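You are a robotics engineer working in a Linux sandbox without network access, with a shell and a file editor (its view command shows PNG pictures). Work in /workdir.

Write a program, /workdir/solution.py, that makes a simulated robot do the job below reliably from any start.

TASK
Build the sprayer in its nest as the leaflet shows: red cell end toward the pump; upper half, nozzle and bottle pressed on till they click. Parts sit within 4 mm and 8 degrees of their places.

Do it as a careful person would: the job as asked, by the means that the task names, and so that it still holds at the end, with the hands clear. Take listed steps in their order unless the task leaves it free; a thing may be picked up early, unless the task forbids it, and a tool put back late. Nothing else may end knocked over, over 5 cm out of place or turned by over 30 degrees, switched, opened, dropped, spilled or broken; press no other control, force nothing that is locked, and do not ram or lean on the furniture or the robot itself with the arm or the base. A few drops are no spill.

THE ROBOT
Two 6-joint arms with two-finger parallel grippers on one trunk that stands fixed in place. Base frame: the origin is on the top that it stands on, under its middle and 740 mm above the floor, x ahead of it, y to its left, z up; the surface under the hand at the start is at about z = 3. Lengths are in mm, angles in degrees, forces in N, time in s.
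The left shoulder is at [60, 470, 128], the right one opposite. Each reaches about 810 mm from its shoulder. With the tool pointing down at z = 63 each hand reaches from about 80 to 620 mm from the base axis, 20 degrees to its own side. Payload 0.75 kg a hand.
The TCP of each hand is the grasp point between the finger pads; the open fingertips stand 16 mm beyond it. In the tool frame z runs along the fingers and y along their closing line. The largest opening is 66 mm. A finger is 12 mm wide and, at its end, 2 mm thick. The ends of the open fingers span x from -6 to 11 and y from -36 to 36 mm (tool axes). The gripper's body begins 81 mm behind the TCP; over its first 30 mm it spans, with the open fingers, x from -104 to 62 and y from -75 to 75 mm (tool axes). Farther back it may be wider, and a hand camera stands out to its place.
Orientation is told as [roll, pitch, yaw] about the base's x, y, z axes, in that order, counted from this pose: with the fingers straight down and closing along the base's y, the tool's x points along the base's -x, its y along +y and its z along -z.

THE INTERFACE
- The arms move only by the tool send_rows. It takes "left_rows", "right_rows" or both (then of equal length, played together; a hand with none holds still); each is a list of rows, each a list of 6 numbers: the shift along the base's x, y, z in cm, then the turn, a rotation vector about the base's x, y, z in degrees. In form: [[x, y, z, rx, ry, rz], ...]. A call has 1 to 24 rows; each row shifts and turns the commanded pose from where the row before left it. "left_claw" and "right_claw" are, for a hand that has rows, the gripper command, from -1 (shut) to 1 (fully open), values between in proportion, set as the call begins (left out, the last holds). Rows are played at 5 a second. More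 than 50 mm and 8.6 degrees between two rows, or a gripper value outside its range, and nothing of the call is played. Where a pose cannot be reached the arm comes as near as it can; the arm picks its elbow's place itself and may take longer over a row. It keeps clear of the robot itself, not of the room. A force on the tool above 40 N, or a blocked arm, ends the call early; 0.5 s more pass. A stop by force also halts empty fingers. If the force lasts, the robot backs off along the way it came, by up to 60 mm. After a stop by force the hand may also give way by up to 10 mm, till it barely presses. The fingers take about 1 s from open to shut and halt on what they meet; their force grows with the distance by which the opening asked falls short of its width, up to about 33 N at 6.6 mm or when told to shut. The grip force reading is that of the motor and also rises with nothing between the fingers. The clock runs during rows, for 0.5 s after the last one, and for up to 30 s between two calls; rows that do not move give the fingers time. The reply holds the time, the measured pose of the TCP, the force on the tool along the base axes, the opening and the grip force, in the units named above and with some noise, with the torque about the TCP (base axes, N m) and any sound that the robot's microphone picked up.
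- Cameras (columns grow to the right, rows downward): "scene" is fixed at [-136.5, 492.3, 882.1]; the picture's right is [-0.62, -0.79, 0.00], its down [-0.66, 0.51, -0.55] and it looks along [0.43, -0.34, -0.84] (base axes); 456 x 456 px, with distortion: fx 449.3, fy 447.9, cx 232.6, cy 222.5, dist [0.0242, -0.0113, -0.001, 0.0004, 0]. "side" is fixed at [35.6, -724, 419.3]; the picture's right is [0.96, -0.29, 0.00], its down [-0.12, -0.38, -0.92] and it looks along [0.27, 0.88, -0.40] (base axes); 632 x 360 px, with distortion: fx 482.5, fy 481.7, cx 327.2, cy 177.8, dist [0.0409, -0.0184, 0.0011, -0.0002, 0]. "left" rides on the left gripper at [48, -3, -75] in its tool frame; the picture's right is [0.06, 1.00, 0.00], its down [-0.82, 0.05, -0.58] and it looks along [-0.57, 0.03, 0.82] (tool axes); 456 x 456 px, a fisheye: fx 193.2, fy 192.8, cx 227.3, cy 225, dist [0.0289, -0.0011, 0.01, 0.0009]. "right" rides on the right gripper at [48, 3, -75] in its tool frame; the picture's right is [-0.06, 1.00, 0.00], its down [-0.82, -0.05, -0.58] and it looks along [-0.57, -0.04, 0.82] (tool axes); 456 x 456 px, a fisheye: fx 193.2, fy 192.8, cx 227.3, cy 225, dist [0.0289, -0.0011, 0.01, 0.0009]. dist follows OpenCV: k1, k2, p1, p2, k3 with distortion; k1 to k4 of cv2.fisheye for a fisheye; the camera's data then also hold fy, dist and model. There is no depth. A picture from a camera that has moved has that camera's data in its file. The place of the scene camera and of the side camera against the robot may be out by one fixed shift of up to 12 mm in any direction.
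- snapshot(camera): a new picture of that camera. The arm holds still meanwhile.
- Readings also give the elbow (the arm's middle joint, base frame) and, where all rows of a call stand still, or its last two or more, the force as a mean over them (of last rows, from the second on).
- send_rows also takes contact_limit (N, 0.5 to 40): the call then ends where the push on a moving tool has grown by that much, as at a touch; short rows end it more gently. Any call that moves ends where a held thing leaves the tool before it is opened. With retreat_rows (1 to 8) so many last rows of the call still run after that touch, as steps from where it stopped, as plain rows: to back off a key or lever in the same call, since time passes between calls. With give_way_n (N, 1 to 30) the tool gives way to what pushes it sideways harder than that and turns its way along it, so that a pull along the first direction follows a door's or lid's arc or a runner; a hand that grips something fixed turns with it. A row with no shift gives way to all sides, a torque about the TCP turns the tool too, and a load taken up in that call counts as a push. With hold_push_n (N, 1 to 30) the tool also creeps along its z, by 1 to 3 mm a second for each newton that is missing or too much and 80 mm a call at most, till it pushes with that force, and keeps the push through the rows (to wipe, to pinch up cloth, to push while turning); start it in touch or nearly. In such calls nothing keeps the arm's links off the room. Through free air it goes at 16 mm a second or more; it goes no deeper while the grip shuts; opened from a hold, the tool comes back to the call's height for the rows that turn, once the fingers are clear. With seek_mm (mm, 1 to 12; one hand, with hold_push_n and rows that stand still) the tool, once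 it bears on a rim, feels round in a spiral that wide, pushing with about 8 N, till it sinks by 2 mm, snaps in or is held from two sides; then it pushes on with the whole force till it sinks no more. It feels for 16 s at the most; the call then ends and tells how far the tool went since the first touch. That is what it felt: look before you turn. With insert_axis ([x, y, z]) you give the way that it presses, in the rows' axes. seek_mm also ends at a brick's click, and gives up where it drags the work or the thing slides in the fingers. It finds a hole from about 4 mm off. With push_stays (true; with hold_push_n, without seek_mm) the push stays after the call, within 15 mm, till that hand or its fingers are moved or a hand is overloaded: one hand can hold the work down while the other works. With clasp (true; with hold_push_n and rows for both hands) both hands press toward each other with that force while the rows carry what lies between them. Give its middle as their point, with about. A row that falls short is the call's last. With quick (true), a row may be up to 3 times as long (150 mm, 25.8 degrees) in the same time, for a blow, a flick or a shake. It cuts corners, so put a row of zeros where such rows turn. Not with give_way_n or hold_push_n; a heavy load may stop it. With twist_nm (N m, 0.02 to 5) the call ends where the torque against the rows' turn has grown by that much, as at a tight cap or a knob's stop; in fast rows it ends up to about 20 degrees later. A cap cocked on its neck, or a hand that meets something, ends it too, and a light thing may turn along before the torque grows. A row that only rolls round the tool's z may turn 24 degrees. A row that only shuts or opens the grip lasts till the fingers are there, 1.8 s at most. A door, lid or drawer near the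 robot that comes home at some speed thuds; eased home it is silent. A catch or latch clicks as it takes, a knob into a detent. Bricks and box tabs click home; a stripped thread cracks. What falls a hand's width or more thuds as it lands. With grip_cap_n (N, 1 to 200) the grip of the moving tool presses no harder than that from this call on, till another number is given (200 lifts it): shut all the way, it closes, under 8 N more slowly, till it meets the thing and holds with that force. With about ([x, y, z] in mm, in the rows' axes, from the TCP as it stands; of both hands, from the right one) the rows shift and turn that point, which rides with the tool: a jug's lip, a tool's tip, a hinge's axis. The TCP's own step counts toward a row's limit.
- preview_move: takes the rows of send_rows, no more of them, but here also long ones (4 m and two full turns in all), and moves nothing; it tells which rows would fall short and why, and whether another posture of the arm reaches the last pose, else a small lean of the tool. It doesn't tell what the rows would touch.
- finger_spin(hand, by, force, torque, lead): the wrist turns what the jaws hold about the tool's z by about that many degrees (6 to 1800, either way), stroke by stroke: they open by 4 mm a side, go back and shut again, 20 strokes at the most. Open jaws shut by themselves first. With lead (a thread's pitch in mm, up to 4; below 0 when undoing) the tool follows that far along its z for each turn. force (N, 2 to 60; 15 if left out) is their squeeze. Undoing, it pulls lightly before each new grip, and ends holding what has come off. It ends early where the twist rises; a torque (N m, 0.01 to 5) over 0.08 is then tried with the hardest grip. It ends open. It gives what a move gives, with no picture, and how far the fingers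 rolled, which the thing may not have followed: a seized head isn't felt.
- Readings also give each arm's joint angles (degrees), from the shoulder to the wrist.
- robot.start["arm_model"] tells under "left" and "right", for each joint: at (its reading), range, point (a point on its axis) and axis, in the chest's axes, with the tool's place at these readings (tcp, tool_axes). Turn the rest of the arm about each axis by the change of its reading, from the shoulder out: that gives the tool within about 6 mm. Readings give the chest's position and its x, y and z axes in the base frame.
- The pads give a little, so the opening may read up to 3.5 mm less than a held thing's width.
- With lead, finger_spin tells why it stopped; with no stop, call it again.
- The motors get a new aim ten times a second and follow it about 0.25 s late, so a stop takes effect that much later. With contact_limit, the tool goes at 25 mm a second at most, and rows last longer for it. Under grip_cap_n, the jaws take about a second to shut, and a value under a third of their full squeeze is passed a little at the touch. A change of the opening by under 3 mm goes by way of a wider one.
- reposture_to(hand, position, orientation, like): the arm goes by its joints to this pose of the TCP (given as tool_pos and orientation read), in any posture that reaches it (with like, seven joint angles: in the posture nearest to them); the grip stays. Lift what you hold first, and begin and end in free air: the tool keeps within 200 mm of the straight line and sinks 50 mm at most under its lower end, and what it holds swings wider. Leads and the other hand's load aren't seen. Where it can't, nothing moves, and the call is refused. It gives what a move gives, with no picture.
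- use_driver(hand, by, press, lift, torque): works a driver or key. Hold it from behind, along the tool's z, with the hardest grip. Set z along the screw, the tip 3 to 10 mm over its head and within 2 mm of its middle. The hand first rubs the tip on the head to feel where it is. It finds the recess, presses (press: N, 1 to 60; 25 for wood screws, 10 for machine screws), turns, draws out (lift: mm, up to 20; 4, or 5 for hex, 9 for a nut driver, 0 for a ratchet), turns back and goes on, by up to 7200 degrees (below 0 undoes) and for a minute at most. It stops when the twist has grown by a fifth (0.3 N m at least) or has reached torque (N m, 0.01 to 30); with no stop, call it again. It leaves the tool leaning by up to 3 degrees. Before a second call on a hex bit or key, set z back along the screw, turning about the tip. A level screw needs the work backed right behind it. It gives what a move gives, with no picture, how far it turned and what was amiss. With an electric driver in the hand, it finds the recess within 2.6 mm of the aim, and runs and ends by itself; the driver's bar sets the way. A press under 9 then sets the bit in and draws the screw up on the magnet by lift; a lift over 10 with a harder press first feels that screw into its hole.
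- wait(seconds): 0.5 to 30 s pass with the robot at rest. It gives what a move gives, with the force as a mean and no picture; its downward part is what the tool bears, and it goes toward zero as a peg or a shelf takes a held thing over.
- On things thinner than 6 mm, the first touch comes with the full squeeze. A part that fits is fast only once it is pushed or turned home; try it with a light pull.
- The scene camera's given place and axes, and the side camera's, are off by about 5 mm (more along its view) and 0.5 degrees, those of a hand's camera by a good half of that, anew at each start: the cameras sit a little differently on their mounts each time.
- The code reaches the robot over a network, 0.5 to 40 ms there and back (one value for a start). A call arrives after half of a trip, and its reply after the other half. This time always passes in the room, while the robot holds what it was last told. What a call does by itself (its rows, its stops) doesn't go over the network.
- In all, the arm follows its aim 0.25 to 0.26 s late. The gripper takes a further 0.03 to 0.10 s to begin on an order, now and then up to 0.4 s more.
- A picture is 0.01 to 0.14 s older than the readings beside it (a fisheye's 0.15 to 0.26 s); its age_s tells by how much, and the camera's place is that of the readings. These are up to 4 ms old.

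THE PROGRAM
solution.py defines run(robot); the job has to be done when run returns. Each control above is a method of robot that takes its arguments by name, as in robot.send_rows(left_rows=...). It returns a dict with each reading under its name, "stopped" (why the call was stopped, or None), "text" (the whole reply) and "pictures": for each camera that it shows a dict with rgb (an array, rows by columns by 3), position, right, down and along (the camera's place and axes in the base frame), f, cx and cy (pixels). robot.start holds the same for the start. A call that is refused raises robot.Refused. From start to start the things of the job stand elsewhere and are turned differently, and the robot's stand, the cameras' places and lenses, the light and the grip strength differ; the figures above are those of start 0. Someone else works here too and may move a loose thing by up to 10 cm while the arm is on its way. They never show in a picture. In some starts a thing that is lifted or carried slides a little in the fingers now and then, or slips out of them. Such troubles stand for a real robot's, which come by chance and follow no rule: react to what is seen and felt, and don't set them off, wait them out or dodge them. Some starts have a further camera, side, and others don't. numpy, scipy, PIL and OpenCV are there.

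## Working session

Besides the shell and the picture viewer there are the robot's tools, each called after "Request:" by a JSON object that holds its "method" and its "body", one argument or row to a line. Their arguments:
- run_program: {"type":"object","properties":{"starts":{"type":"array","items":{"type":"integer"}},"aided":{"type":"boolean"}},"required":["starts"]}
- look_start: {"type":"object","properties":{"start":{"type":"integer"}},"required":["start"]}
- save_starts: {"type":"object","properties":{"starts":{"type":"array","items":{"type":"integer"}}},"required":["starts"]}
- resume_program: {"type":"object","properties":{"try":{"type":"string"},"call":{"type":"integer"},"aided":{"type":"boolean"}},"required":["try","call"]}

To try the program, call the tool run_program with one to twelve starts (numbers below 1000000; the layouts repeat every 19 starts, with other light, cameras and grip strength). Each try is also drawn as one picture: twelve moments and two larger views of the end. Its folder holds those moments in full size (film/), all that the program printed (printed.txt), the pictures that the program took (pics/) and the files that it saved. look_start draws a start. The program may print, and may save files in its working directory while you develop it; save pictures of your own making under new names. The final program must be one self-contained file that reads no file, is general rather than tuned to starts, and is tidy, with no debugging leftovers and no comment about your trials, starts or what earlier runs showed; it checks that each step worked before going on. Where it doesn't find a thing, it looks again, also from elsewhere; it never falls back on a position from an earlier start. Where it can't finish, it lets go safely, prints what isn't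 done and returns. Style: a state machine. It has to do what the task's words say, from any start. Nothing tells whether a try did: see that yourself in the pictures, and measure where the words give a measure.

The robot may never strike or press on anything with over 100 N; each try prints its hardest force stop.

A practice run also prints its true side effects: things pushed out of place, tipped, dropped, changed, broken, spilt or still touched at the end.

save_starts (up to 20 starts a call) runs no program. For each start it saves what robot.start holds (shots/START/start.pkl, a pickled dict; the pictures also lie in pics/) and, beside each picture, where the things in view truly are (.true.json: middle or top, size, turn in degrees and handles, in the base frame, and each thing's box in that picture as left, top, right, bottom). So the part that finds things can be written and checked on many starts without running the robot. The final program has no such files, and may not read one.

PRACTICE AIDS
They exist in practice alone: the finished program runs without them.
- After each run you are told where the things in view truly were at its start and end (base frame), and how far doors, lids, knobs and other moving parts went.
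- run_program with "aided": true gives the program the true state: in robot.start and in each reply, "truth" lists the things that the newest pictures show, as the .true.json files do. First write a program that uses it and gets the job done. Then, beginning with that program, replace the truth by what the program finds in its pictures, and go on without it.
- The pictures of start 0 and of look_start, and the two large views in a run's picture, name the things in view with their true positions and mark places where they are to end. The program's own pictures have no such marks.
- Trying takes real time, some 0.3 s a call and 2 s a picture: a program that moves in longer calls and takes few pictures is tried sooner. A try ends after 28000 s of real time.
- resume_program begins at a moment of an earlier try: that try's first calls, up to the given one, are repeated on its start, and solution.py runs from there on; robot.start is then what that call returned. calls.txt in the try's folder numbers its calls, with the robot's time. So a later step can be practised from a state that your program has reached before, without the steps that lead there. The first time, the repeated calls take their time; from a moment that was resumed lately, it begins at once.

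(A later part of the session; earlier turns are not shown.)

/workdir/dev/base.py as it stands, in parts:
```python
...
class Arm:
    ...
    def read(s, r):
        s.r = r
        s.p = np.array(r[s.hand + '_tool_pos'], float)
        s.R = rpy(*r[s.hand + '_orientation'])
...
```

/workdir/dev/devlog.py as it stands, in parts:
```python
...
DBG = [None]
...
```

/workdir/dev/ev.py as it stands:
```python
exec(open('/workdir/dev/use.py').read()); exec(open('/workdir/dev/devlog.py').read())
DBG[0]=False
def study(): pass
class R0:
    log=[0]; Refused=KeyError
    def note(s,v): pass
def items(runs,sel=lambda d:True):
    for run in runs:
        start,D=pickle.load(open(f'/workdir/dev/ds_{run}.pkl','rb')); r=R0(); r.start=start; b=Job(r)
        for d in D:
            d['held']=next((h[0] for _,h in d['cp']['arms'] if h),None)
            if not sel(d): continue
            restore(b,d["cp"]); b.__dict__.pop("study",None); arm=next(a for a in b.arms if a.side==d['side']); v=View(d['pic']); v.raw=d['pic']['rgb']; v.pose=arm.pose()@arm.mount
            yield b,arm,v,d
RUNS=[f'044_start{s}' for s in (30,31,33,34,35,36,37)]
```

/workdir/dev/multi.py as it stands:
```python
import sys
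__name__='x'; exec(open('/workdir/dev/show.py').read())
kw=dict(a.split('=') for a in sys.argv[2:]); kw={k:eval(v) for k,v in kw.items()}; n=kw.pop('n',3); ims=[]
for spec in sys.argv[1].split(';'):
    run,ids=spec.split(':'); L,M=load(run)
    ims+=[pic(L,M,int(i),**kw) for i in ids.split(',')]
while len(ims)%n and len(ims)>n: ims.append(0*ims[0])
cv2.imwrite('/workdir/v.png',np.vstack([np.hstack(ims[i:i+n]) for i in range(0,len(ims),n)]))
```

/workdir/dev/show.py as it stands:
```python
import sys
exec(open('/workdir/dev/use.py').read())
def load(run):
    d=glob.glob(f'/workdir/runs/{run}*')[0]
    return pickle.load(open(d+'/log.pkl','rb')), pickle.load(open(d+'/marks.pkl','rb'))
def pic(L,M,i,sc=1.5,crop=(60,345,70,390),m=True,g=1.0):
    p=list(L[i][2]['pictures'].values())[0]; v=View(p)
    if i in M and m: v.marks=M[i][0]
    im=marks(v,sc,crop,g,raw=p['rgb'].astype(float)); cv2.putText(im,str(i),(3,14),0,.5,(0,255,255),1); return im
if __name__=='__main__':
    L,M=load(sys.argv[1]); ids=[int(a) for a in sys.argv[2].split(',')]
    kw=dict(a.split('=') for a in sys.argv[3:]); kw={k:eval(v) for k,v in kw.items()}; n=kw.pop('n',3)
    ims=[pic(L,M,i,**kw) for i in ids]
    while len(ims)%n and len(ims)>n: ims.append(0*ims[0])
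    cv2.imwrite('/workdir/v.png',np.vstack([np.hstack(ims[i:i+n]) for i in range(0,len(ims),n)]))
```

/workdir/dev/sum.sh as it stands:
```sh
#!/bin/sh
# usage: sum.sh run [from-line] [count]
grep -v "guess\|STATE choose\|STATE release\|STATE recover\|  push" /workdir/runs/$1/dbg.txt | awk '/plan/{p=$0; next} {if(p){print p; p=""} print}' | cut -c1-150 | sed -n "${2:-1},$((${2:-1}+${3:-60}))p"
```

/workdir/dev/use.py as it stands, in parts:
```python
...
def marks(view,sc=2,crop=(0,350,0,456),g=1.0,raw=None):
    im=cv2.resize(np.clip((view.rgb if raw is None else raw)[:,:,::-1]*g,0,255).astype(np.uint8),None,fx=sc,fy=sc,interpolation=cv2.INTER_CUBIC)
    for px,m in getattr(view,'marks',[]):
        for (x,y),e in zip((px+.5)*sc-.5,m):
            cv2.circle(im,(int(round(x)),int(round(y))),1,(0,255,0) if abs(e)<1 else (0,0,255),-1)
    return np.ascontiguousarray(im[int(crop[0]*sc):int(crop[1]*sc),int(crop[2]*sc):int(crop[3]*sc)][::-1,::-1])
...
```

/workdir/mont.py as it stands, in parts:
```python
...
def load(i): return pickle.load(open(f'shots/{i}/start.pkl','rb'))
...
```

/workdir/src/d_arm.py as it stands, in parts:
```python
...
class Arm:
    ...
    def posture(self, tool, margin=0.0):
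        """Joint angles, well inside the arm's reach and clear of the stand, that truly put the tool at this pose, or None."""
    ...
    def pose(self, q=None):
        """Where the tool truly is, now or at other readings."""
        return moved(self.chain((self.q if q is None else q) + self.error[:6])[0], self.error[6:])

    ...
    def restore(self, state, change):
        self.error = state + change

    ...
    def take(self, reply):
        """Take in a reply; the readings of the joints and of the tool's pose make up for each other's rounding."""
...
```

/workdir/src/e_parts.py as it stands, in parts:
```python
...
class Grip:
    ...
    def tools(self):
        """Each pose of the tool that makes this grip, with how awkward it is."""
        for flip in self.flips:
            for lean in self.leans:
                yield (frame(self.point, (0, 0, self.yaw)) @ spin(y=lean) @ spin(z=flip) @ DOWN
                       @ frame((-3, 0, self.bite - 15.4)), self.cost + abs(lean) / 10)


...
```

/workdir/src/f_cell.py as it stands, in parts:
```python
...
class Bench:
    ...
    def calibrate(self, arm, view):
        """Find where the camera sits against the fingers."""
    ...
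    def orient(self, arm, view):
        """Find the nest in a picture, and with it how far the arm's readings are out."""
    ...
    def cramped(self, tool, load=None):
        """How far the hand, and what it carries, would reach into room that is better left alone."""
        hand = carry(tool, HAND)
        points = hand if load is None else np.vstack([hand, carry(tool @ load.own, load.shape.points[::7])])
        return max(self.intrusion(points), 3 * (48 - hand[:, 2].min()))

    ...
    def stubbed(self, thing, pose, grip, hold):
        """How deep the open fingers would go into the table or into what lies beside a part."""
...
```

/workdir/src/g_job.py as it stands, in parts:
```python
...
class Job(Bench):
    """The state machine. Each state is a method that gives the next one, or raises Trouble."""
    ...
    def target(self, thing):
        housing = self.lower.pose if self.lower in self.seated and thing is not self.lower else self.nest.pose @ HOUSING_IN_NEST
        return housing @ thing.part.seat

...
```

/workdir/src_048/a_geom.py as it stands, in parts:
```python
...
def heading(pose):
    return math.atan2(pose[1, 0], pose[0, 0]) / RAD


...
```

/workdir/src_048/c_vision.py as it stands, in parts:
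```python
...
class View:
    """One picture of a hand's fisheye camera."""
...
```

Request:
{"method": "run_program", "body": {
  "starts": [49,57,61,55,62,63,64,65,66,67,69,70],
  "aided": true
}}

```text
start 49: the program ran to its end; ended at 865 s after 665 calls; force stops 0; side effects: none; picture: runs/049_start49/film.png
truly, at the start (base frame, mm): lower housing half middle [259.0, 277.0, 8.0], turned -96.0 degrees; sprayer pump middle [360.0, -369.0, 12.0], turned 90.0 degrees; purple battery cell middle [286.0, -7.0, 15.0], turned 163.0 degrees; flanged bottle collar middle [230.0, -211.0, 20.0], turned -90.0 degrees; black-keyed switch panel middle [395.0, -174.0, 23.0], turned 0.0 degrees; muzzle plate middle [395.0, -251.0, 23.0], turned 0.0 degrees; upper housing half middle [544.0, 236.0, 10.0], turned 91.0 degrees; spray nozzle middle [334.0, -277.0, 15.0], turned 0.0 degrees; sprayer bottle middle [239.0, -272.0, 24.0], turned -90.0 degrees; sprayer leaflet middle [557.0, -106.0, 133.0], turned -91.0 degrees
truly, at the end (base frame, mm): lower housing half middle [284.0, 30.0, 18.0], turned -89.0 degrees; sprayer pump middle [343.0, 28.0, 28.0], turned -89.0 degrees; purple battery cell middle [245.0, 110.0, 23.0], turned -89.0 degrees; flanged bottle collar middle [317.0, -28.0, 28.0], turned -89.0 degrees; black-keyed switch panel middle [341.0, 124.0, 28.0], turned 1.0 degrees; muzzle plate middle [345.0, -68.0, 28.0], turned 1.0 degrees; upper housing half middle [284.0, 30.0, 38.0], turned -89.0 degrees; spray nozzle middle [345.0, -77.0, 28.0], turned 1.0 degrees; sprayer bottle middle [272.0, -28.0, 27.0], turned -89.0 degrees; sprayer leaflet middle [557.0, -106.0, 133.0], turned -91.0 degrees
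Setback: the pump is not where it was
Setback: the muzzle plate does not go down into its groove
Setback: the upper half is not where it was
The sprayer is built.

start 57: the program ran to its end; ended at 653 s after 505 calls; force stops 0; side effects: none; picture: runs/049_start57/film.png
truly, at the start (base frame, mm): lower housing half middle [160.0, 266.0, 8.0], turned -68.0 degrees; sprayer pump middle [370.0, -110.0, 12.0], turned -8.0 degrees; purple battery cell middle [309.0, 49.0, 15.0], turned -113.0 degrees; flanged bottle collar middle [230.0, -211.0, 20.0], turned -90.0 degrees; black-keyed switch panel middle [395.0, -175.0, 23.0], turned 0.0 degrees; muzzle plate middle [395.0, -251.0, 23.0], turned 0.0 degrees; upper housing half middle [445.0, 387.0, 10.0], turned -85.0 degrees; spray nozzle middle [334.0, -277.0, 15.0], turned 0.0 degrees; sprayer bottle middle [239.0, -272.0, 24.0], turned -90.0 degrees; sprayer leaflet middle [552.0, -105.0, 133.0], turned -88.0 degrees
truly, at the end (base frame, mm): lower housing half middle [283.0, 31.0, 18.0], turned -90.0 degrees; sprayer pump middle [343.0, 27.0, 28.0], turned -90.0 degrees; purple battery cell middle [245.0, 110.0, 23.0], turned -90.0 degrees; flanged bottle collar middle [317.0, -27.0, 28.0], turned -90.0 degrees; black-keyed switch panel middle [342.0, 125.0, 28.0], turned 0.0 degrees; muzzle plate middle [344.0, -68.0, 28.0], turned 1.0 degrees; upper housing half middle [283.0, 31.0, 38.0], turned -89.0 degrees; spray nozzle middle [344.0, -77.0, 28.0], turned 1.0 degrees; sprayer bottle middle [271.0, -27.0, 27.0], turned -90.0 degrees; sprayer leaflet middle [552.0, -105.0, 133.0], turned -88.0 degrees
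truly, parts that move: door lever turns from 0 (shut) to 40 (open) degrees: -0 at the start, -0 to -0 on the way, -0 at the end
Setback: the lower half does not lie in the fingers as it should
The sprayer is built.

start 61: the program ran to its end; ended at 368 s after 189 calls; force stops 0; side effects: none; picture: runs/049_start61/film.png
truly, at the start (base frame, mm): lower housing half middle [136.0, 232.0, 8.0], turned -82.0 degrees; sprayer pump middle [136.0, -8.0, 20.0], turned 155.0 degrees; purple battery cell middle [240.0, -54.0, 15.0], turned 10.0 degrees; flanged bottle collar middle [180.0, -261.0, 20.0], turned -90.0 degrees; black-keyed switch panel middle [345.0, -225.0, 23.0], turned 0.0 degrees; muzzle plate middle [345.0, -301.0, 23.0], turned 0.0 degrees; upper housing half middle [389.0, 254.0, 10.0], turned -8.0 degrees; spray nozzle middle [284.0, -327.0, 15.0], turned 0.0 degrees; sprayer bottle middle [189.0, -322.0, 24.0], turned -90.0 degrees; sprayer leaflet middle [513.0, -187.0, 133.0], turned -87.0 degrees
truly, at the end (base frame, mm): lower housing half middle [233.0, -18.0, 18.0], turned -90.0 degrees; sprayer pump middle [50.0, -89.0, 12.0], turned -90.0 degrees; purple battery cell middle [193.0, 61.0, 23.0], turned -89.0 degrees; flanged bottle collar middle [180.0, -261.0, 20.0], turned -90.0 degrees; black-keyed switch panel middle [345.0, -225.0, 23.0], turned 0.0 degrees; muzzle plate middle [345.0, -301.0, 23.0], turned 0.0 degrees; upper housing half middle [389.0, 254.0, 10.0], turned -8.0 degrees; spray nozzle middle [284.0, -327.0, 15.0], turned 0.0 degrees; sprayer bottle middle [189.0, -322.0, 24.0], turned -90.0 degrees; sprayer leaflet middle [513.0, -187.0, 133.0], turned -87.0 degrees
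Setback: the pump is not where it was
Setback: the pump lies where no hand can take it
Setback: the pump lies where no hand can take it
Setback: the pump lies where no hand can take it
Setback: the pump lies where no hand can take it
Setback: the pump lies where no hand can take it
Setback: the pump lies where no hand can take it
Setback: the pump lies where no hand can take it
Setback: the pump lies where no hand can take it
Not done: pump, collar, muzzle plate, switch panel, upper half, nozzle, bottle

start 55: the program ran to its end; ended at 818 s after 659 calls; force stops 0; side effects: none; picture: runs/049_start55/film.png
truly, at the start (base frame, mm): lower housing half middle [277.0, 322.0, 8.0], turned -112.0 degrees; sprayer pump middle [357.0, 67.0, 20.0], turned 143.0 degrees; purple battery cell middle [440.0, -129.0, 13.0], turned -79.0 degrees; flanged bottle collar middle [280.0, -211.0, 20.0], turned -90.0 degrees; black-keyed switch panel middle [445.0, -174.0, 23.0], turned 0.0 degrees; muzzle plate middle [445.0, -251.0, 23.0], turned 0.0 degrees; upper housing half middle [527.0, 366.0, 10.0], turned -89.0 degrees; spray nozzle middle [384.0, -277.0, 15.0], turned 0.0 degrees; sprayer bottle middle [289.0, -272.0, 24.0], turned -90.0 degrees; sprayer leaflet middle [610.0, -74.0, 133.0], turned -86.0 degrees
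truly, at the end (base frame, mm): lower housing half middle [333.0, 31.0, 18.0], turned -89.0 degrees; sprayer pump middle [393.0, 31.0, 28.0], turned -89.0 degrees; purple battery cell middle [294.0, 110.0, 23.0], turned -89.0 degrees; flanged bottle collar middle [367.0, -27.0, 28.0], turned -90.0 degrees; black-keyed switch panel middle [392.0, 126.0, 28.0], turned 1.0 degrees; muzzle plate middle [394.0, -68.0, 28.0], turned 1.0 degrees; upper housing half middle [333.0, 31.0, 38.0], turned -89.0 degrees; spray nozzle middle [394.0, -78.0, 27.0], turned -1.0 degrees; sprayer bottle middle [321.0, -27.0, 27.0], turned -90.0 degrees
Setback: the collar does not go down into its groove
Setback: the upper half does not lie in the fingers as it should
Setback: the left arm was stopped: stopped in row 1 (left hand): the held thing left the tool; the commanded pose is now the measured one
The sprayer is built.

start 62: the program ran to its end; ended at 758 s after 533 calls; force stops 0; side effects: none; picture: runs/049_start62/film.png
truly, at the start (base frame, mm): lower housing half middle [367.0, 294.0, 8.0], turned -101.0 degrees; sprayer pump middle [370.0, -22.0, 20.0], turned 140.0 degrees; purple battery cell middle [227.0, -377.0, 7.0], turned 74.0 degrees; flanged bottle collar middle [280.0, -211.0, 20.0], turned -90.0 degrees; black-keyed switch panel middle [445.0, -174.0, 23.0], turned 0.0 degrees; muzzle plate middle [445.0, -251.0, 23.0], turned 0.0 degrees; upper housing half middle [644.0, 303.0, 10.0], turned 29.0 degrees; spray nozzle middle [384.0, -277.0, 15.0], turned 0.0 degrees; sprayer bottle middle [289.0, -272.0, 24.0], turned -90.0 degrees; sprayer leaflet middle [634.0, -70.0, 133.0], turned -90.0 degrees
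truly, at the end (base frame, mm): lower housing half middle [334.0, 29.0, 18.0], turned -89.0 degrees; sprayer pump middle [393.0, 27.0, 28.0], turned -89.0 degrees; purple battery cell middle [293.0, 109.0, 23.0], turned -89.0 degrees; flanged bottle collar middle [367.0, -28.0, 28.0], turned -90.0 degrees; black-keyed switch panel middle [392.0, 123.0, 28.0], turned 1.0 degrees; muzzle plate middle [394.0, -69.0, 28.0], turned 1.0 degrees; upper housing half middle [333.0, 30.0, 38.0], turned -89.0 degrees; spray nozzle middle [395.0, -78.0, 27.0], turned 0.0 degrees; sprayer bottle middle [321.0, -28.0, 27.0], turned -90.0 degrees
Setback: the pump is not where it was
The sprayer is built.

start 63: the program ran to its end; ended at 616 s after 463 calls; force stops 0; side effects: none; picture: runs/049_start63/film.png
truly, at the start (base frame, mm): lower housing half middle [172.0, 238.0, 8.0], turned -101.0 degrees; sprayer pump middle [142.0, -83.0, 12.0], turned -90.0 degrees; purple battery cell middle [267.0, -75.0, 15.0], turned -67.0 degrees; flanged bottle collar middle [230.0, -261.0, 20.0], turned -90.0 degrees; black-keyed switch panel middle [395.0, -224.0, 23.0], turned 0.0 degrees; muzzle plate middle [395.0, -301.0, 23.0], turned 0.0 degrees; upper housing half middle [493.0, 312.0, 10.0], turned -157.0 degrees; spray nozzle middle [334.0, -327.0, 15.0], turned 0.0 degrees; sprayer bottle middle [239.0, -322.0, 24.0], turned -90.0 degrees; sprayer leaflet middle [577.0, -99.0, 133.0], turned -91.0 degrees
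truly, at the end (base frame, mm): lower housing half middle [284.0, -20.0, 18.0], turned -89.0 degrees; sprayer pump middle [343.0, -23.0, 28.0], turned -89.0 degrees; purple battery cell middle [243.0, 60.0, 23.0], turned -88.0 degrees; flanged bottle collar middle [318.0, -78.0, 28.0], turned -89.0 degrees; black-keyed switch panel middle [342.0, 74.0, 28.0], turned 1.0 degrees; muzzle plate middle [345.0, -118.0, 28.0], turned 1.0 degrees; upper housing half middle [284.0, -20.0, 38.0], turned -89.0 degrees; spray nozzle middle [345.0, -127.0, 28.0], turned 1.0 degrees; sprayer bottle middle [272.0, -79.0, 27.0], turned -89.0 degrees; sprayer leaflet middle [577.0, -99.0, 133.0], turned -91.0 degrees
Setback: the switch panel does not lie in the fingers as it should
The sprayer is built.

start 64: the program ran to its end; ended at 364 s after 251 calls; force stops 0; side effects: none; picture: runs/049_start64/film.png
truly, at the start (base frame, mm): lower housing half middle [104.0, 238.0, 8.0], turned -85.0 degrees; sprayer pump middle [311.0, 57.0, 12.0], turned 91.0 degrees; purple battery cell middle [255.0, 95.0, 15.0], turned 41.0 degrees; flanged bottle collar middle [130.0, -261.0, 20.0], turned -90.0 degrees; black-keyed switch panel middle [295.0, -225.0, 23.0], turned 0.0 degrees; muzzle plate middle [295.0, -301.0, 23.0], turned 0.0 degrees; upper housing half middle [420.0, 294.0, 10.0], turned -71.0 degrees; spray nozzle middle [234.0, -327.0, 15.0], turned 0.0 degrees; sprayer bottle middle [139.0, -322.0, 24.0], turned -90.0 degrees; sprayer leaflet middle [455.0, -165.0, 133.0], turned -90.0 degrees
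truly, at the end (base frame, mm): lower housing half middle [178.0, 235.0, 8.0], turned 180.0 degrees; sprayer pump middle [311.0, 57.0, 12.0], turned 91.0 degrees; purple battery cell middle [143.0, -77.0, 15.0], turned 0.0 degrees; flanged bottle collar middle [130.0, -261.0, 20.0], turned -90.0 degrees; black-keyed switch panel middle [295.0, -225.0, 23.0], turned 0.0 degrees; muzzle plate middle [295.0, -301.0, 23.0], turned 0.0 degrees; upper housing half middle [420.0, 294.0, 10.0], turned -71.0 degrees; spray nozzle middle [234.0, -327.0, 15.0], turned 0.0 degrees; sprayer bottle middle [139.0, -322.0, 24.0], turned -90.0 degrees; sprayer leaflet middle [455.0, -165.0, 133.0], turned -90.0 degrees
Setback: the cell is not where it was
Setback: the lower half does not go down into the nest
Setback: the lower half does not go down into the nest
Setback: the lower half has swung in the fingers
Setback: the lower half does not lie in the fingers as it should
Setback: the lower half does not lie in the fingers as it should
Setback: the lower half does not lie in the fingers as it should
Setback: the left arm was stopped: stopped in row 1 (left hand): the held thing left the tool; the commanded pose is now the measured one
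Setback: the lower half does not lie in the fingers as it should
Setback: the lower half does not lie in the fingers as it should
Not done: lower half, cell, pump, collar, muzzle plate, switch panel, upper half, nozzle, bottle

start 65: the program ran to its end; ended at 675 s after 517 calls; force stops 0; side effects: none; picture: runs/049_start65/film.png
truly, at the start (base frame, mm): lower housing half middle [203.0, 250.0, 8.0], turned -105.0 degrees; sprayer pump middle [243.0, -83.0, 20.0], turned -33.0 degrees; purple battery cell middle [214.0, 17.0, 15.0], turned 146.0 degrees; flanged bottle collar middle [230.0, -261.0, 20.0], turned -90.0 degrees; black-keyed switch panel middle [395.0, -224.0, 23.0], turned 0.0 degrees; muzzle plate middle [395.0, -301.0, 23.0], turned 0.0 degrees; upper housing half middle [497.0, 308.0, 10.0], turned 134.0 degrees; spray nozzle middle [334.0, -327.0, 15.0], turned 0.0 degrees; sprayer bottle middle [239.0, -322.0, 24.0], turned -90.0 degrees; sprayer leaflet middle [569.0, -91.0, 133.0], turned -87.0 degrees
truly, at the end (base frame, mm): lower housing half middle [284.0, -18.0, 18.0], turned -89.0 degrees; sprayer pump middle [343.0, -20.0, 28.0], turned -89.0 degrees; purple battery cell middle [244.0, 61.0, 23.0], turned -89.0 degrees; flanged bottle collar middle [317.0, -75.0, 28.0], turned -89.0 degrees; black-keyed switch panel middle [341.0, 76.0, 28.0], turned 1.0 degrees; muzzle plate middle [345.0, -116.0, 28.0], turned 1.0 degrees; upper housing half middle [284.0, -18.0, 38.0], turned -89.0 degrees; spray nozzle middle [345.0, -125.0, 28.0], turned 1.0 degrees; sprayer bottle middle [272.0, -76.0, 27.0], turned -89.0 degrees; sprayer leaflet middle [569.0, -91.0, 133.0], turned -87.0 degrees
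The sprayer is built.

start 66: the program ran to its end; ended at 1255 s after 897 calls; force stops 0; side effects: none; picture: runs/049_start66/film.png
truly, at the start (base frame, mm): lower housing half middle [21.0, 251.0, 8.0], turned -69.0 degrees; sprayer pump middle [149.0, -106.0, 15.0], turned 28.0 degrees; purple battery cell middle [120.0, 7.0, 15.0], turned 76.0 degrees; flanged bottle collar middle [80.0, -211.0, 20.0], turned -90.0 degrees; black-keyed switch panel middle [245.0, -174.0, 23.0], turned 0.0 degrees; muzzle plate middle [245.0, -251.0, 23.0], turned 0.0 degrees; upper housing half middle [351.0, 405.0, 10.0], turned -139.0 degrees; spray nozzle middle [184.0, -277.0, 15.0], turned 0.0 degrees; sprayer bottle middle [89.0, -272.0, 24.0], turned -90.0 degrees; sprayer leaflet middle [424.0, -98.0, 133.0], turned -90.0 degrees
truly, at the end (base frame, mm): lower housing half middle [134.0, 30.0, 18.0], turned -90.0 degrees; sprayer pump middle [194.0, 26.0, 28.0], turned -90.0 degrees; purple battery cell middle [96.0, 109.0, 23.0], turned -91.0 degrees; flanged bottle collar middle [168.0, -28.0, 28.0], turned -90.0 degrees; black-keyed switch panel middle [193.0, 124.0, 28.0], turned 0.0 degrees; muzzle plate middle [195.0, -69.0, 28.0], turned 0.0 degrees; upper housing half middle [134.0, 30.0, 38.0], turned -89.0 degrees; spray nozzle middle [195.0, -78.0, 28.0], turned 0.0 degrees; sprayer bottle middle [122.0, -28.0, 27.0], turned -90.0 degrees; sprayer leaflet middle [424.0, -98.0, 133.0], turned -90.0 degrees
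truly, parts that move: door lever turns from 0 (shut) to 40 (open) degrees: -0 at the start, -0 to -0 on the way, -0 at the end
Setback: the lower half has swung in the fingers
Setback: the bottle has swung in the fingers
Setback: the bottle has swung in the fingers
Setback: the bottle has swung in the fingers
Setback: the bottle has swung in the fingers
Setback: the bottle has swung in the fingers
Setback: a latch has come undone
Setback: a pose is out of the right arm's reach
The sprayer is built.

start 67: the program ran to its end; ended at 740 s after 526 calls; force stops 0; side effects: none; picture: runs/049_start67/film.png
truly, at the start (base frame, mm): lower housing half middle [163.0, 250.0, 8.0], turned -59.0 degrees; sprayer pump middle [345.0, -430.0, 12.0], turned 30.0 degrees; purple battery cell middle [336.0, -168.0, 12.0], turned -40.0 degrees; flanged bottle collar middle [230.0, -261.0, 20.0], turned -90.0 degrees; black-keyed switch panel middle [395.0, -225.0, 23.0], turned 0.0 degrees; muzzle plate middle [395.0, -301.0, 23.0], turned 0.0 degrees; upper housing half middle [482.0, 336.0, 10.0], turned 66.0 degrees; spray nozzle middle [334.0, -327.0, 15.0], turned 0.0 degrees; sprayer bottle middle [239.0, -322.0, 24.0], turned -90.0 degrees; sprayer leaflet middle [559.0, -212.0, 133.0], turned -84.0 degrees
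truly, at the end (base frame, mm): lower housing half middle [284.0, -19.0, 18.0], turned -89.0 degrees; sprayer pump middle [343.0, -23.0, 28.0], turned -89.0 degrees; purple battery cell middle [243.0, 60.0, 23.0], turned -89.0 degrees; flanged bottle collar middle [317.0, -77.0, 28.0], turned -89.0 degrees; black-keyed switch panel middle [341.0, 76.0, 28.0], turned 2.0 degrees; muzzle plate middle [345.0, -117.0, 28.0], turned 1.0 degrees; upper housing half middle [284.0, -19.0, 38.0], turned -89.0 degrees; spray nozzle middle [345.0, -126.0, 27.0], turned 1.0 degrees; sprayer bottle middle [272.0, -78.0, 27.0], turned -89.0 degrees; sprayer leaflet middle [559.0, -212.0, 133.0], turned -84.0 degrees
Setback: the left arm was stopped: stopped in row 6 (left hand): the held thing left the tool; the commanded pose is now the measured one
The sprayer is built.

start 69: the program ran to its end; ended at 627 s after 491 calls; force stops 0; side effects: none; picture: runs/049_start69/film.png
truly, at the start (base frame, mm): lower housing half middle [345.0, 250.0, 8.0], turned -55.0 degrees; sprayer pump middle [99.0, -108.0, 12.0], turned -34.0 degrees; purple battery cell middle [293.0, -87.0, 15.0], turned 179.0 degrees; flanged bottle collar middle [280.0, -261.0, 20.0], turned -90.0 degrees; black-keyed switch panel middle [445.0, -224.0, 23.0], turned 0.0 degrees; muzzle plate middle [445.0, -301.0, 23.0], turned 0.0 degrees; upper housing half middle [611.0, 258.0, 10.0], turned 81.0 degrees; spray nozzle middle [384.0, -327.0, 15.0], turned 0.0 degrees; sprayer bottle middle [289.0, -322.0, 24.0], turned -90.0 degrees; sprayer leaflet middle [615.0, -108.0, 133.0], turned -93.0 degrees
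truly, at the end (base frame, mm): lower housing half middle [334.0, -18.0, 18.0], turned -89.0 degrees; sprayer pump middle [393.0, -19.0, 28.0], turned -89.0 degrees; purple battery cell middle [295.0, 62.0, 23.0], turned -90.0 degrees; flanged bottle collar middle [367.0, -76.0, 28.0], turned -89.0 degrees; black-keyed switch panel middle [392.0, 76.0, 28.0], turned 1.0 degrees; muzzle plate middle [394.0, -116.0, 28.0], turned 0.0 degrees; upper housing half middle [333.0, -18.0, 38.0], turned -90.0 degrees; spray nozzle middle [394.0, -125.0, 28.0], turned 0.0 degrees; sprayer bottle middle [321.0, -77.0, 27.0], turned -89.0 degrees
The sprayer is built.

start 70: the program ran to its end; ended at 582 s after 440 calls; force stops 0; side effects: none; picture: runs/049_start70/film.png
truly, at the start (base frame, mm): lower housing half middle [175.0, 196.0, 8.0], turned -53.0 degrees; sprayer pump middle [119.0, -49.0, 20.0], turned -68.0 degrees; purple battery cell middle [172.0, 33.0, 15.0], turned 86.0 degrees; flanged bottle collar middle [130.0, -261.0, 20.0], turned -90.0 degrees; black-keyed switch panel middle [295.0, -224.0, 23.0], turned 0.0 degrees; muzzle plate middle [295.0, -301.0, 23.0], turned 0.0 degrees; upper housing half middle [437.0, 384.0, 10.0], turned 104.0 degrees; spray nozzle middle [234.0, -327.0, 15.0], turned 0.0 degrees; sprayer bottle middle [139.0, -322.0, 24.0], turned -90.0 degrees; sprayer leaflet middle [454.0, -139.0, 133.0], turned -85.0 degrees
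truly, at the end (base frame, mm): lower housing half middle [184.0, -19.0, 18.0], turned -90.0 degrees; sprayer pump middle [244.0, -21.0, 28.0], turned -89.0 degrees; purple battery cell middle [146.0, 61.0, 23.0], turned -90.0 degrees; flanged bottle collar middle [218.0, -77.0, 28.0], turned -89.0 degrees; black-keyed switch panel middle [243.0, 75.0, 28.0], turned 0.0 degrees; muzzle plate middle [245.0, -117.0, 28.0], turned 0.0 degrees; upper housing half middle [184.0, -19.0, 38.0], turned -89.0 degrees; spray nozzle middle [245.0, -127.0, 28.0], turned 1.0 degrees; sprayer bottle middle [172.0, -77.0, 27.0], turned -89.0 degrees; sprayer leaflet middle [454.0, -139.0, 133.0], turned -85.0 degrees
truly, parts that move: door lever turns from 0 (shut) to 40 (open) degrees: -0 at the start, -0 to -0 on the way, -0 at the end
The sprayer is built.
```

```bash
cd /workdir && cp -r src src_049; dev/sum.sh 049_start64 1 62; grep "guess.*pump" runs/049_start64/dbg.txt | awk '{split($(NF-2),a,"/"); if (a[1]>0.6) print}' | head -20
```

```text
STATE take_bearings nest call 0
   orient right 0.47 0.91 0.45 [182.33 -30.44]
   orient left 0.38 0.71 0.33 [180.02 -27.7 ]
STATE find lower half call 4
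   look 7 l nest 0.53/0.86
   offset lower half [-82.2 267.9  -6.1  -0.2  -1.4   6. ] T [104, 238, 8] -85 2 [-6, 22]
STATE find cell call 7
   look 10 r nest 0.97/0.57
STATE move_aside cell call 10
   plan cell 2.8 left [0 0 0] 9 lean 1
   look 13 l nest 0.17/0.24 cell 0.07/1.00
SETBACK the cell is not where it was
STATE find cell call 17
   look 19 l nest 0.27/0.67
STATE move_aside cell call 19
   plan cell 1.2 left [0 0 0] 9 lean 10
   look 21 l nest 0.26/0.24 cell 0.81/1.00
   look 23 l nest 0.20/0.17 cell 0.70/1.00
   settle 2 [ 0.2 -1.1  0.8 -1.1 -0.   0. ]
   settle 1 [-1.   0.   0.  -0.1  0.4 -0.5]
   gripped cell 13.1 [ 0.5 -1.1 -1.2  0.5  0.3  0.4]
   look 31 l nest 0.09/0.14 cell 0.77/0.66
STATE park cell call 31
   look 33 l nest 0.02/0.23 cell 0.54/0.64
   settle 0 [ 0.1 -0.2  1.3 -0.3 -0.  -0.2]
   touch 4.7 F 2.0 9.31 lag 1.3
STATE find upper half call 41
   look 43 l nest 0.60/0.89
   look 45 l 
STATE fetch lower half call 45
   plan lower half 3.2 left [-84.   13.7  -6.5] 10 lean 2
   look 47 l lower half 0.77/0.63
   look 49 l lower half 0.66/0.63
   settle 2 [-0.8  0.2  0.2  0.5  0.6 -0.1]
   settle 0 [ 0.8 -0.  -0.1  0.2  0.2  0.1]
   gripped lower half 13.8 [-1.  -0.5 -0.7  0.   0.2 -0.1]
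   look 56 l nest 0.09/0.06 lower half 0.72/0.46
STATE lay lower half call 56
   look 58 l nest 0.08/0.17 lower half 0.63/0.47
   look 61 l nest 0.04/0.16 lower half 0.74/0.47
   settle 0 [-0.9 -0.3  1.5  0.1  0.7 -0.1]
   look 63 l nest 0.04/0.15 lower half 0.77/0.46
   settle 0 [-1.3  0.9 -4.6 -0.1 -1.4 -0.1]
   touch 0.5 F 13.7 18.66 lag 1.8
   look 67 l nest 0.05/0.13 lower half 0.78/0.46
   offset lower half [ 1.9 -2.6 10.6 -0.8  1.2  0.1] T [173, -29, 30] -90 1 [19, 41]
   look 70 l nest 0.05/0.15 lower half 0.62/0.46
   settle 1 [-0.3 -0.7  2.3 -0.4 -0.2 -0.1]
   look 73 l nest 0.06/0.14 lower half 0.75/0.43
   settle 0 [-1.7  1.1 -4.3  0.  -1.6 -0.3]
   touch 0.2 F 13.1 12.4 lag 1.6
   look 76 l nest 0.05/0.14 lower half 0.79/0.43
   offset lower half [ 1.3 -1.7 10.1 -0.9  1.5  0.2] T [173, -28, 30] -90 1 [18, 43]
   look 79 l nest 0.05/0.15 lower half 0.63/0.44
   settle 1 [1.2 0.  0.3 0.  0.3 0.1]
   look 82 l nest 0.05/0.15 lower half 0.76/0.42
   settle 2 [ 0.2  2.4 -4.4  0.5 -0.3 -0. ]
   touch -0.0 F 12.6 14.64 lag 1.7
   look 87 l nest 0.05/0.14 lower half 0.75/0.44
   offset lower half [-0.8 -2.1  9.9 -1.8  1.8 -0.2] T [170, -29, 31] -91 3 [14, 47]
   look 90 l nest 0.05/0.14 lower half 0.69/0.43
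   settle 1 [ 0.8 -0.2  0.8 -0.4  0.3 -0. ]
   look 93 l nest 0.06/0.13 lower half 0.64/0.43
   guess 7 pump 0.87 [ 49. 316.  11.] -175 0.64/0.95 mark 0.3
   guess 7 pump 0.84 [305.  42.  11.] 93 0.77/0.81 mark 0.3
   guess 7 pump 0.84 [306.  41.  10.] -89 0.67/0.76 mark 0.0
   guess 7 pump 0.81 [161. 259.  12.] -84 0.63/1.00 mark 0.0
   guess 19 pump 0.92 [317.  45.  13.] 91 0.92/1.00 mark 1.4
   guess 177 pump 0.93 [320.  46.  14.] 90 0.92/1.00 mark 1.6
   guess 209 pump 0.86 [311.  41.  11.] 91 0.78/1.00 mark 0.3
   guess 209 pump 0.86 [311.  41.  11.] -90 0.64/1.00 mark -0.0
   guess 215 pump 0.93 [320.  45.  13.] 90 0.92/1.00 mark 1.7
```

```bash
cd /workdir && awk '/STATE fetch bottle/{f=1} f{print}' runs/049_start66/dbg.txt | grep -v "STATE choose\|guess" | cut -c1-140 | head -90
```

```text
STATE fetch bottle call 525
   plan bottle 3.4 right [-5  0  0] 9.0 lean 0
   look 528 r nest 0.96/0.48 bottle 1.00/1.00
   look 530 r nest 0.98/0.46 bottle 1.00/1.00
   settle 0 [-0.5  0.3 -2.4 -0.4  0.1  0.4]
   settle 3 [ 0.3 -0.3  0.4  0.  -0.2  0.3]
   gripped bottle 34.4 [-0.   0.3 -0.8 -0.2  0.  -0.2]
   look 538 r nest 1.00/0.35 bottle 0.96/0.86
STATE push bottle call 538
   widened bottle 0 [0.42 0.84] [0.92 0.83]
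   look 540 r nest 0.75/0.25 lower half 0.61/0.46 bottle 0.92/0.83
   widened bottle 0 [0.48 0.84] [0.89 0.83]
   look 542 r nest 0.68/0.22 lower half 0.69/0.25 bottle 0.89/0.83
SETBACK the bottle has swung in the fingers
STATE recover bottle call 542
STATE park bottle call 546
   look 548 r nest 1.00/0.19 bottle 0.91/0.83
   settle 0 [-0.3 -0.5 -1.9  0.1 -0.1 -0.3]
   touch 3.0 F 2.8 10.3 lag 1.3
STATE fetch bottle call 557
   plan bottle 0.2 right [-5  0  0] 9.0 lean 0
   look 559 r nest 1.00/0.24 lower half 0.51/0.13 bottle 1.00/1.00
   look 561 r nest 1.00/0.09 bottle 1.00/1.00
   settle 0 [-0.3 -0.3 -2.3 -0.3  0.3 -0. ]
   settle 0 [ 0.4 -0.7  0.2 -0.3  0.1 -0.2]
   gripped bottle 34.6 [-0.9 -0.6 -0.6  0.4 -0.1  0.2]
   look 566 r nest 1.00/0.10 bottle 0.92/0.85
STATE push bottle call 566
   look 568 r nest 0.80/0.26 lower half 0.64/0.48 bottle 0.79/0.85
   widened bottle 12 [0.19 0.85] [0.74 0.85]
   look 570 r nest 0.70/0.22 lower half 0.58/0.43 bottle 0.74/0.85
SETBACK the bottle has swung in the fingers
STATE recover bottle call 570
STATE park bottle call 574
   look 576 r nest 0.95/0.19 bottle 0.86/0.83
   settle 2 [ 1.2 -0.3 -0.5 -0.1  1.1  0.2]
   touch 1.5 F 4.8 9.94 lag 0.9
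STATE fetch bottle call 585
   plan bottle 0.2 right [-5  0  0] 9.0 lean 0
   look 587 r nest 1.00/0.23 lower half 0.64/0.12 bottle 1.00/1.00
   look 589 r nest 1.00/0.10 bottle 0.97/1.00
   settle 1 [ 0.1  0.3 -0.5  0.2  0.6  0. ]
   settle 2 [-0.1 -0.3  0.1  0.6 -0.2  0.1]
   gripped bottle 34.0 [ 0.2  0.3 -0.2 -0.6 -0.2 -0. ]
   look 597 r nest 1.00/0.09 bottle 0.90/0.84
STATE push bottle call 597
   widened bottle 0 [0.55 0.84] [0.89 0.83]
   look 599 r nest 0.80/0.27 lower half 0.65/0.49 bottle 0.89/0.83
   widened bottle 0 [0.6  0.81] [0.89 0.84]
   look 601 r nest 0.71/0.21 lower half 0.86/0.25 bottle 0.89/0.84
SETBACK the bottle has swung in the fingers
STATE recover bottle call 601
STATE park bottle call 605
   look 607 r nest 0.95/0.20 bottle 0.97/0.84
   settle 3 [ 1.6  0.3 -1.4 -0.7  1.3  0.2]
   touch 0.1 F 8.7 12.0 lag 1.0
STATE fetch bottle call 616
   plan bottle 0.2 right [-5  0  0] 9.0 lean 0
   look 618 r nest 1.00/0.23 lower half 0.44/0.15 bottle 1.00/1.00
   look 620 r nest 1.00/0.08 bottle 1.00/1.00
   settle 1 [ 0.2  0.7  0.9  0.5 -0.1 -0.1]
   settle 2 [-0.6  0.4  0.8 -0.   0.3 -0.2]
   gripped bottle 34.2 [ 0.7  0.7 -0.4  0.   0.5  0.2]
   look 628 r nest 1.00/0.10 bottle 0.92/0.82
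STATE push bottle call 628
   look 630 r nest 0.79/0.26 lower half 0.68/0.48 bottle 0.86/0.84
   widened bottle 12 [0.27 0.84] [0.69 0.92]
   look 632 r nest 0.71/0.21 lower half 0.65/0.43 bottle 0.69/0.92
SETBACK the bottle has swung in the fingers
STATE recover bottle call 632
STATE park bottle call 636
   look 638 r nest 0.95/0.19 bottle 0.89/0.90
   settle 3 [ 1.5  0.4 -0.9  0.5  1.1  0. ]
   touch 3.1 F 7.0 14.96 lag 1.1
STATE fetch bottle call 649
   plan bottle 0.2 right [-5  0  0] 9.0 lean 0
   look 651 r nest 1.00/0.23 lower half 0.63/0.13 bottle 1.00/1.00
   look 653 r nest 1.00/0.09 bottle 1.00/1.00
   settle 0 [ 0.2  0.1 -0.9 -0.1  0.1  0.1]
   settle 0 [ 0.5 -0.2 -0.1 -0.1 -0.1 -0.2]
   gripped bottle 34.2 [-0.1 -0.1 -0.5  0.1 -0.   0.2]
   look 658 r nest 1.00/0.11 bottle 0.91/0.84
STATE push bottle call 658
   look 660 r nest 0.77/0.26 lower half 0.61/0.49 bottle 0.81/0.83
   widened bottle 19 [0.13 0.84] [0.92 0.9 ]
   look 662 r nest 0.70/0.21 lower half 0.57/0.44 bottle 0.92/0.90
SETBACK the bottle has swung in the fingers
STATE recover bottle call 662
STATE park bottle call 666
   widened bottle 0 [0.49 0.9 ] [0.94 0.84]
```

```bash
cd /workdir && python dev/multi.py "049_start66:540,542,570" sc=1.1 n=3 "crop=(0,400,0,456)"; awk '/STATE push bottle call 6[7-9]|STATE push bottle call 7/{f=1} f{print}' runs/049_start66/dbg.txt | grep -v "STATE choose\|guess\|settle\|look" | cut -c1-140 | head -80; grep -A12 "STATE push bottle" runs/046_start47/dbg.txt | cut -c1-130
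```

```text
STATE push bottle call 692
   widened bottle 0 [0.62 0.84] [0.84 0.84]
   HEARD pop 1
   widened bottle 0 [0.68 0.84] [0.94 0.83]
   offset bottle [-18.8  -2.   -0.7  -0.    0.1  -0.4] T [102, -29, 26] -90 91 [5, 48]
   push [-18.5  -1.2  -1.   -0.   -0.    0.4] [ 5.9  5.4 -0. ]
   push [-18.3  -0.6  -0.9  -0.    0.1   0.5] [ 4.5  0.5 -4.4]
   push [-18.2  -0.4  -0.6  -0.    0.1   0.5] [ 3.9 -3.8 -5.3]
   push [-17.4   0.3   0.1  -0.    0.2   0.5] [ 3.  -2.9 -4.4]
   push [-16.8   1.7   1.6   0.    0.4   0.7] [ 1.  -2.4 -3.5]
   push [-16.6   2.1  -0.9   0.    0.5   0.6] [-1.2 -0.5  3.8]
   push [-15.2   0.8  -0.4  -0.    0.7   0.8] [-2.6  0.2 -3. ]
SETBACK a latch has come undone
STATE recover bottle call 715
STATE park bottle call 720
   touch 5.3 F 0.7 5.89 lag 1.2
STATE press bottle call 733
   CRAMPED WAY 4.181939048514032 3
   HEARD snap 2
   touch 6.9 F -0.8 17.63 lag 2.0
   HEARD pop 1
   HEARD snap 2
   touch 7.3 F 1.9 20.8 lag 2.3
STATE fetch bottle call 769
   plan bottle 0.2 right [-5  0  0] 9.0 lean 0
   gripped bottle 34.3 [ 0.  -0.6  1.7 -0.2 -0.   0.1]
STATE push bottle call 782
   widened bottle 0 [0.49 0.85] [0.91 0.83]
SETBACK a pose is out of the right arm's reach
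STATE recover bottle call 796
STATE push bottle call 800
   widened lower half 0 [0.59 0.32] [0.84 0.35]
   offset bottle [-18.6  -0.7   0.1   0.   -0.5  -0.8] T [102, -29, 27] -91 88 [4, 51]
   push [-18.8  -0.1   0.2  -0.   -0.4  -0.2] [ 9.5 -5.8  0.2]
   push [-18.1   0.6   0.2  -0.   -0.4   0.4] [ 8.   5.4 -4.2]
   push [-18.    0.5   0.   -0.   -0.1   0.3] [ 6.9  7.2 -4.8]
   push [-17.9   0.7  -0.4   0.    0.3   0.5] [ 6.4 10.  -2.4]
   push [-18.   -0.6  -0.1  -0.    0.5   1.1] [ 2.6 -4.8 -1. ]
   push [-17.3   1.8  -0.3  -0.    0.4   2.3] [ 1.5 -2.3  1.5]
   push [-16.7   0.7   0.2  -0.    0.6   1.7] [-0.8  2.2 -4.3]
   push [-15.8   1.6   0.7   0.    0.5   1.3] [-2.9 -3.9  1.7]
   push [-15.9   2.1   0.6   0.    0.5   1.1] [-3.6 -5.5  3.2]
   push [-15.9   2.1   0.5   0.    0.5   1.1] [-4.  -6.   3.4]
   push [-16.    2.3   0.3   0.    0.6   1.1] [-4.7 -5.9  4.5]
   push [-16.    2.5   0.3   0.    0.6   1.2] [-5.8 -6.   4.6]
   push [-16.1   2.4   0.2   0.    0.7   1.5] [-6.2 -5.3  4.8]
   push [-16.4   2.5  -0.    0.    0.9   2.2] [-6.9 -5.   2.8]
   push [-16.6   2.7  -0.5  -0.    0.9   2.8] [-7.4 -6.1  2.6]
   push [-16.6   2.7  -0.8  -0.    1.2   3. ] [-7.5 -4.7  1.6]
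   push [-16.5   2.8  -0.8  -0.    1.2   3.1] [-8.4 -6.9  1.8]
   push [-16.5   3.3  -0.8  -0.    1.2   3.2] [-9.4 -9.6  4. ]
   push [-16.3   3.6  -0.8  -0.    1.2   3.2] [-10.  -10.    3.9]
   offset bottle [-19.1  -0.3   0.3  -0.    0.9  -0.7] T [102, -29, 28] -90 88 [5, 50]
   push [-18.9   0.2   0.7   0.    0.2  -0.2] [8.  9.  0.4]
   push [-18.9   0.2   0.5   0.    0.2   0.2] [ 5.8 -4.7  1.9]
   push [-18.7   0.4   0.4   0.    0.1   0.3] [ 5.4 -2.1  2. ]
   push [-18.3   0.6   0.3  -0.    0.1   1. ] [ 3.3 -5.   1.1]
   push [-18.2   1.3  -0.   -0.    0.3   2. ] [ 2.  -1.3  1.4]
   push [-17.8   0.5  -0.5  -0.    0.4   1.5] [ 0.4  8.3 -1.6]
   push [-15.4   0.8   0.2  -0.    0.7   1.5] [-2.1  2.4 -2. ]
   push [-14.9   0.8   0.6  -0.    0.6   1.3] [-4.2 -6.6  2.6]
   push [-14.7   1.    0.4  -0.    0.7   1.1] [-5.3 -8.1  4.8]
   push [-3.9  0.2 -0.3 -0.   0.4  0.9] [-1.6 -5.   2.2]
   push [-1.8  0.2  0.1 -0.   0.3  0.9] [-1.8 -4.7  1.4]
   push [ 0.3  0.1 -0.  -0.   0.4  0.8] [-1.5 -4.5  2.3]
   push [ 0.9  1.  -0.1 -0.   0.3  0.5] [-2.4 -8.4  3. ]
   HEARD snap 3
   push [ 1.8  1.1  0.2 -0.   0.3  0.3] [-3.2 -7.9  3.2]
STATE release bottle call 871
STATE check bottle call 875
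STATE review bottle call 875
   offset nozzle [-0.7  0.  -0.2  0.   0.   0.5] T [195, -77, 28] 0 92 [18, 37]
   offset bottle [ 0.4  0.6 -0.5  0.  -0.2  0.1] T [122, -27, 27] -89 91 [4, 49]
   offset lower half [ 1.4  0.5  0.  -0.  -0.   0.3] T [135, 31, 18] -90 0 [8, 28]
   offset lower half [ 1.4  0.5  0.  -0.  -0.   0.3] T [135, 31, 18] -90 0 [8, 28]
STATE centre bottle call 877
STATE review lower half call 892
   offset nozzle [-0.8  0.8 -0.   0.  -0.  -0. ] T [195, -78, 28] 0 92 [18, 37]
   offset bottle [ 0.5  0.8 -0.3 -0.  -0.3 -0.7] T [122, -28, 27] -90 91 [4, 49]
   offset lower half [ 1.2 -0.2  0.  -0.  -0.   0.4] T [134, 30, 18] -90 0 [8, 28]
STATE push bottle call 579
   look 581 r nest 0.76/0.26 lower half 0.80/0.46 bottle 0.89/0.84
   widened bottle 0 (0.53125, 0.8421052631578947)
   look 583 r nest 0.61/0.20 lower half 0.62/0.40 bottle 0.99/0.85
   settle 0 [-4.7  0.8 -5.6 -0.   6.1  1.2]
   look 585 r nest 0.61/0.19 lower half 0.45/0.34 bottle 0.97/0.76
   settle 9 [-5.   0.1 -0.6  0.7  0.4  1. ]
   offset bottle [-17.9  -0.3   0.6  -0.   -0.4  -1. ] T [103, -27, 28] -90 91 [8, 48]
   push [-17.4   1.3   0.3  -0.   -0.2   0.5] [5.6 5.4 1.8]
   push [-17.4   1.3   0.    0.    0.    0.5] [4.6 4.6 0.2]
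   push [-17.2   0.6  -0.3   0.    0.3   0.2] [ 3.2  6.4 -1.4]
   push [-17.1   1.   -1.4  -0.    0.6   0.9] [-0.8 -6.9  5.2]
   push [-16.4   0.7  -1.1  -0.    0.5   1.3] [-0.9  2.8 -2.1]
```

View /workdir/v.png

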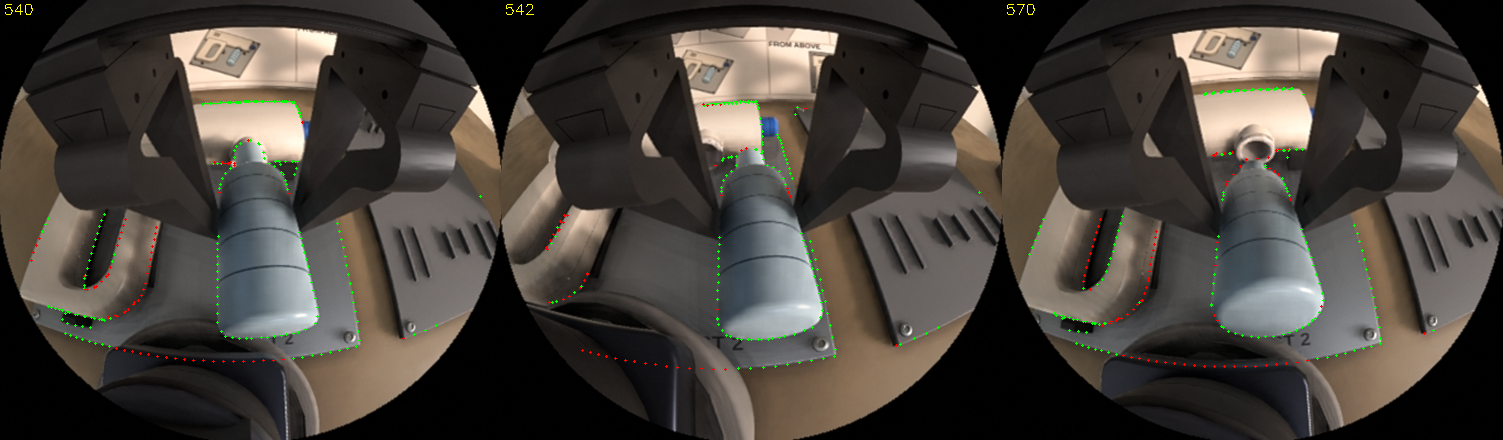

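```bash
cd /workdir && cat > /tmp/t.py <<'E'
exec(open('/workdir/dev/ev.py').read())
L=pickle.load(open('/workdir/runs/049_start61/log.pkl','rb')); r=R0(); r.start=L[0][2]; b=Job(r)
cps=pickle.load(open('/workdir/runs/049_start61/cps.pkl','rb')); k=max(i for i in cps if cps[i]['tag']=='recover'); restore(b,cps[k])
t=b.things['pump']; t.known=True; print(t.pose[:3,3],heading(t.pose))
A=b.arms[1]
for grip in t.part.grips[:1]:
    for hold,cost in grip.tools():
        tool=t.pose@hold; q=A.posture(tool,3); q2=A.posture(b.target(t)@hold,3)
        print(round(cost,1),'cr',round(b.cramped(tool),1),'st',round(b.stubbed(t,t.pose,grip,hold),1),q if q is None else q.round(), q2 if q2 is None else q2.round())
print(A.range)
# start 64
L=pickle.load(open('/workdir/runs/049_start64/log.pkl','rb')); r=R0(); r.start=L[0][2]; b=Job(r); ims=[]; DBG[0]=None
for arm,i in ((b.arms[1],4),(b.arms[0],2)):
    arm.take(L[i-1][2]); v=View(L[i][2]['pictures'][arm.side]); v.raw=L[i][2]['pictures'][arm.side]['rgb']; b.calibrate(arm,v); b.orient(arm,v); print(arm.error.round(1)); ims.append(marks(v,1.5,(0,345,0,456),raw=v.raw.astype(float)))
cv2.imwrite('/workdir/v.png',np.hstack(ims))
E
python /tmp/t.py
```

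```text
[ 45.51 -72.    11.82] -90.15242872682474
0.0 cr 123.8 st 0 None [ 65.  38.  70.  -4.  70. 154.]
1.0 cr 49.6 st 0 None [ 63.  32.  82.   2.  56. 150.]
1.0 cr 148.3 st 0 None [ 67.  46.  56.  -8.  86. 156.]
2.0 cr 0 st 0 None [ 61.  27.  92.  11.  43. 141.]
2.0 cr 162.9 st 0 None [ 68.  57.  37. -12. 103. 156.]
3.0 cr 21.9 st 0 None [ 59.  25. 101.  26.  31. 126.]
3.0 cr 183.1 st 0 None None
3.8 cr 80.5 st 0 None [ 57.  23. 106.  47.  25. 105.]
3.8 cr 307.8 st 0 None None
4.5 cr 132.3 st 0 None [ 55.  23. 111.  71.  24.  80.]
4.5 cr 275.3 st 0 None None
0.0 cr 198.8 st 0 [ 93.  20. 105.  -4.  55.   3.] [ 65.  39.  68.  -4.  71. -26.]
1.0 cr 121.4 st 0 [ 94.  15. 114.  -4.  41.   4.] [ 63.  33.  80.   2.  57. -30.]
1.0 cr 127.6 st 0 None [ 67.  47.  54.  -8.  87. -24.]
2.0 cr 170.8 st 0 [ 94.  10. 123.  -6.  27.   5.] [ 61.  28.  90.  10.  44. -38.]
2.0 cr 192.0 st 0 None [ 68.  59.  33. -12. 105. -24.]
3.0 cr 80.8 st 0 None [ 59.  25.  99.  25.  32. -53.]
3.0 cr 304.7 st 0 None None
3.8 cr 0 st 0 None [ 57.  23. 105.  45.  25. -73.]
3.8 cr 265.1 st 0 None None
4.5 cr 32.2 st 0 None [ 56.  23. 110.  69.  24. -97.]
4.5 cr 237.1 st 0 None None
[[-175.  175.]
 [-104.   70.]
 [   2.  178.]
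 [-175.  175.]
 [-105.  126.]
 [-175.  175.]]
   orient right 0.47 0.91 0.45 [182.31 -30.58]
[-0.  -0.   0.3 -2.2  1.1  0.3 -0.   0.   0.1 -0.1 -0.1 -0. ]
   orient left 0.38 0.68 0.34 [180.06 -27.95]
[0. 0. 0. 0. 0. 0. 0. 0. 0. 0. 0. 0.]
```

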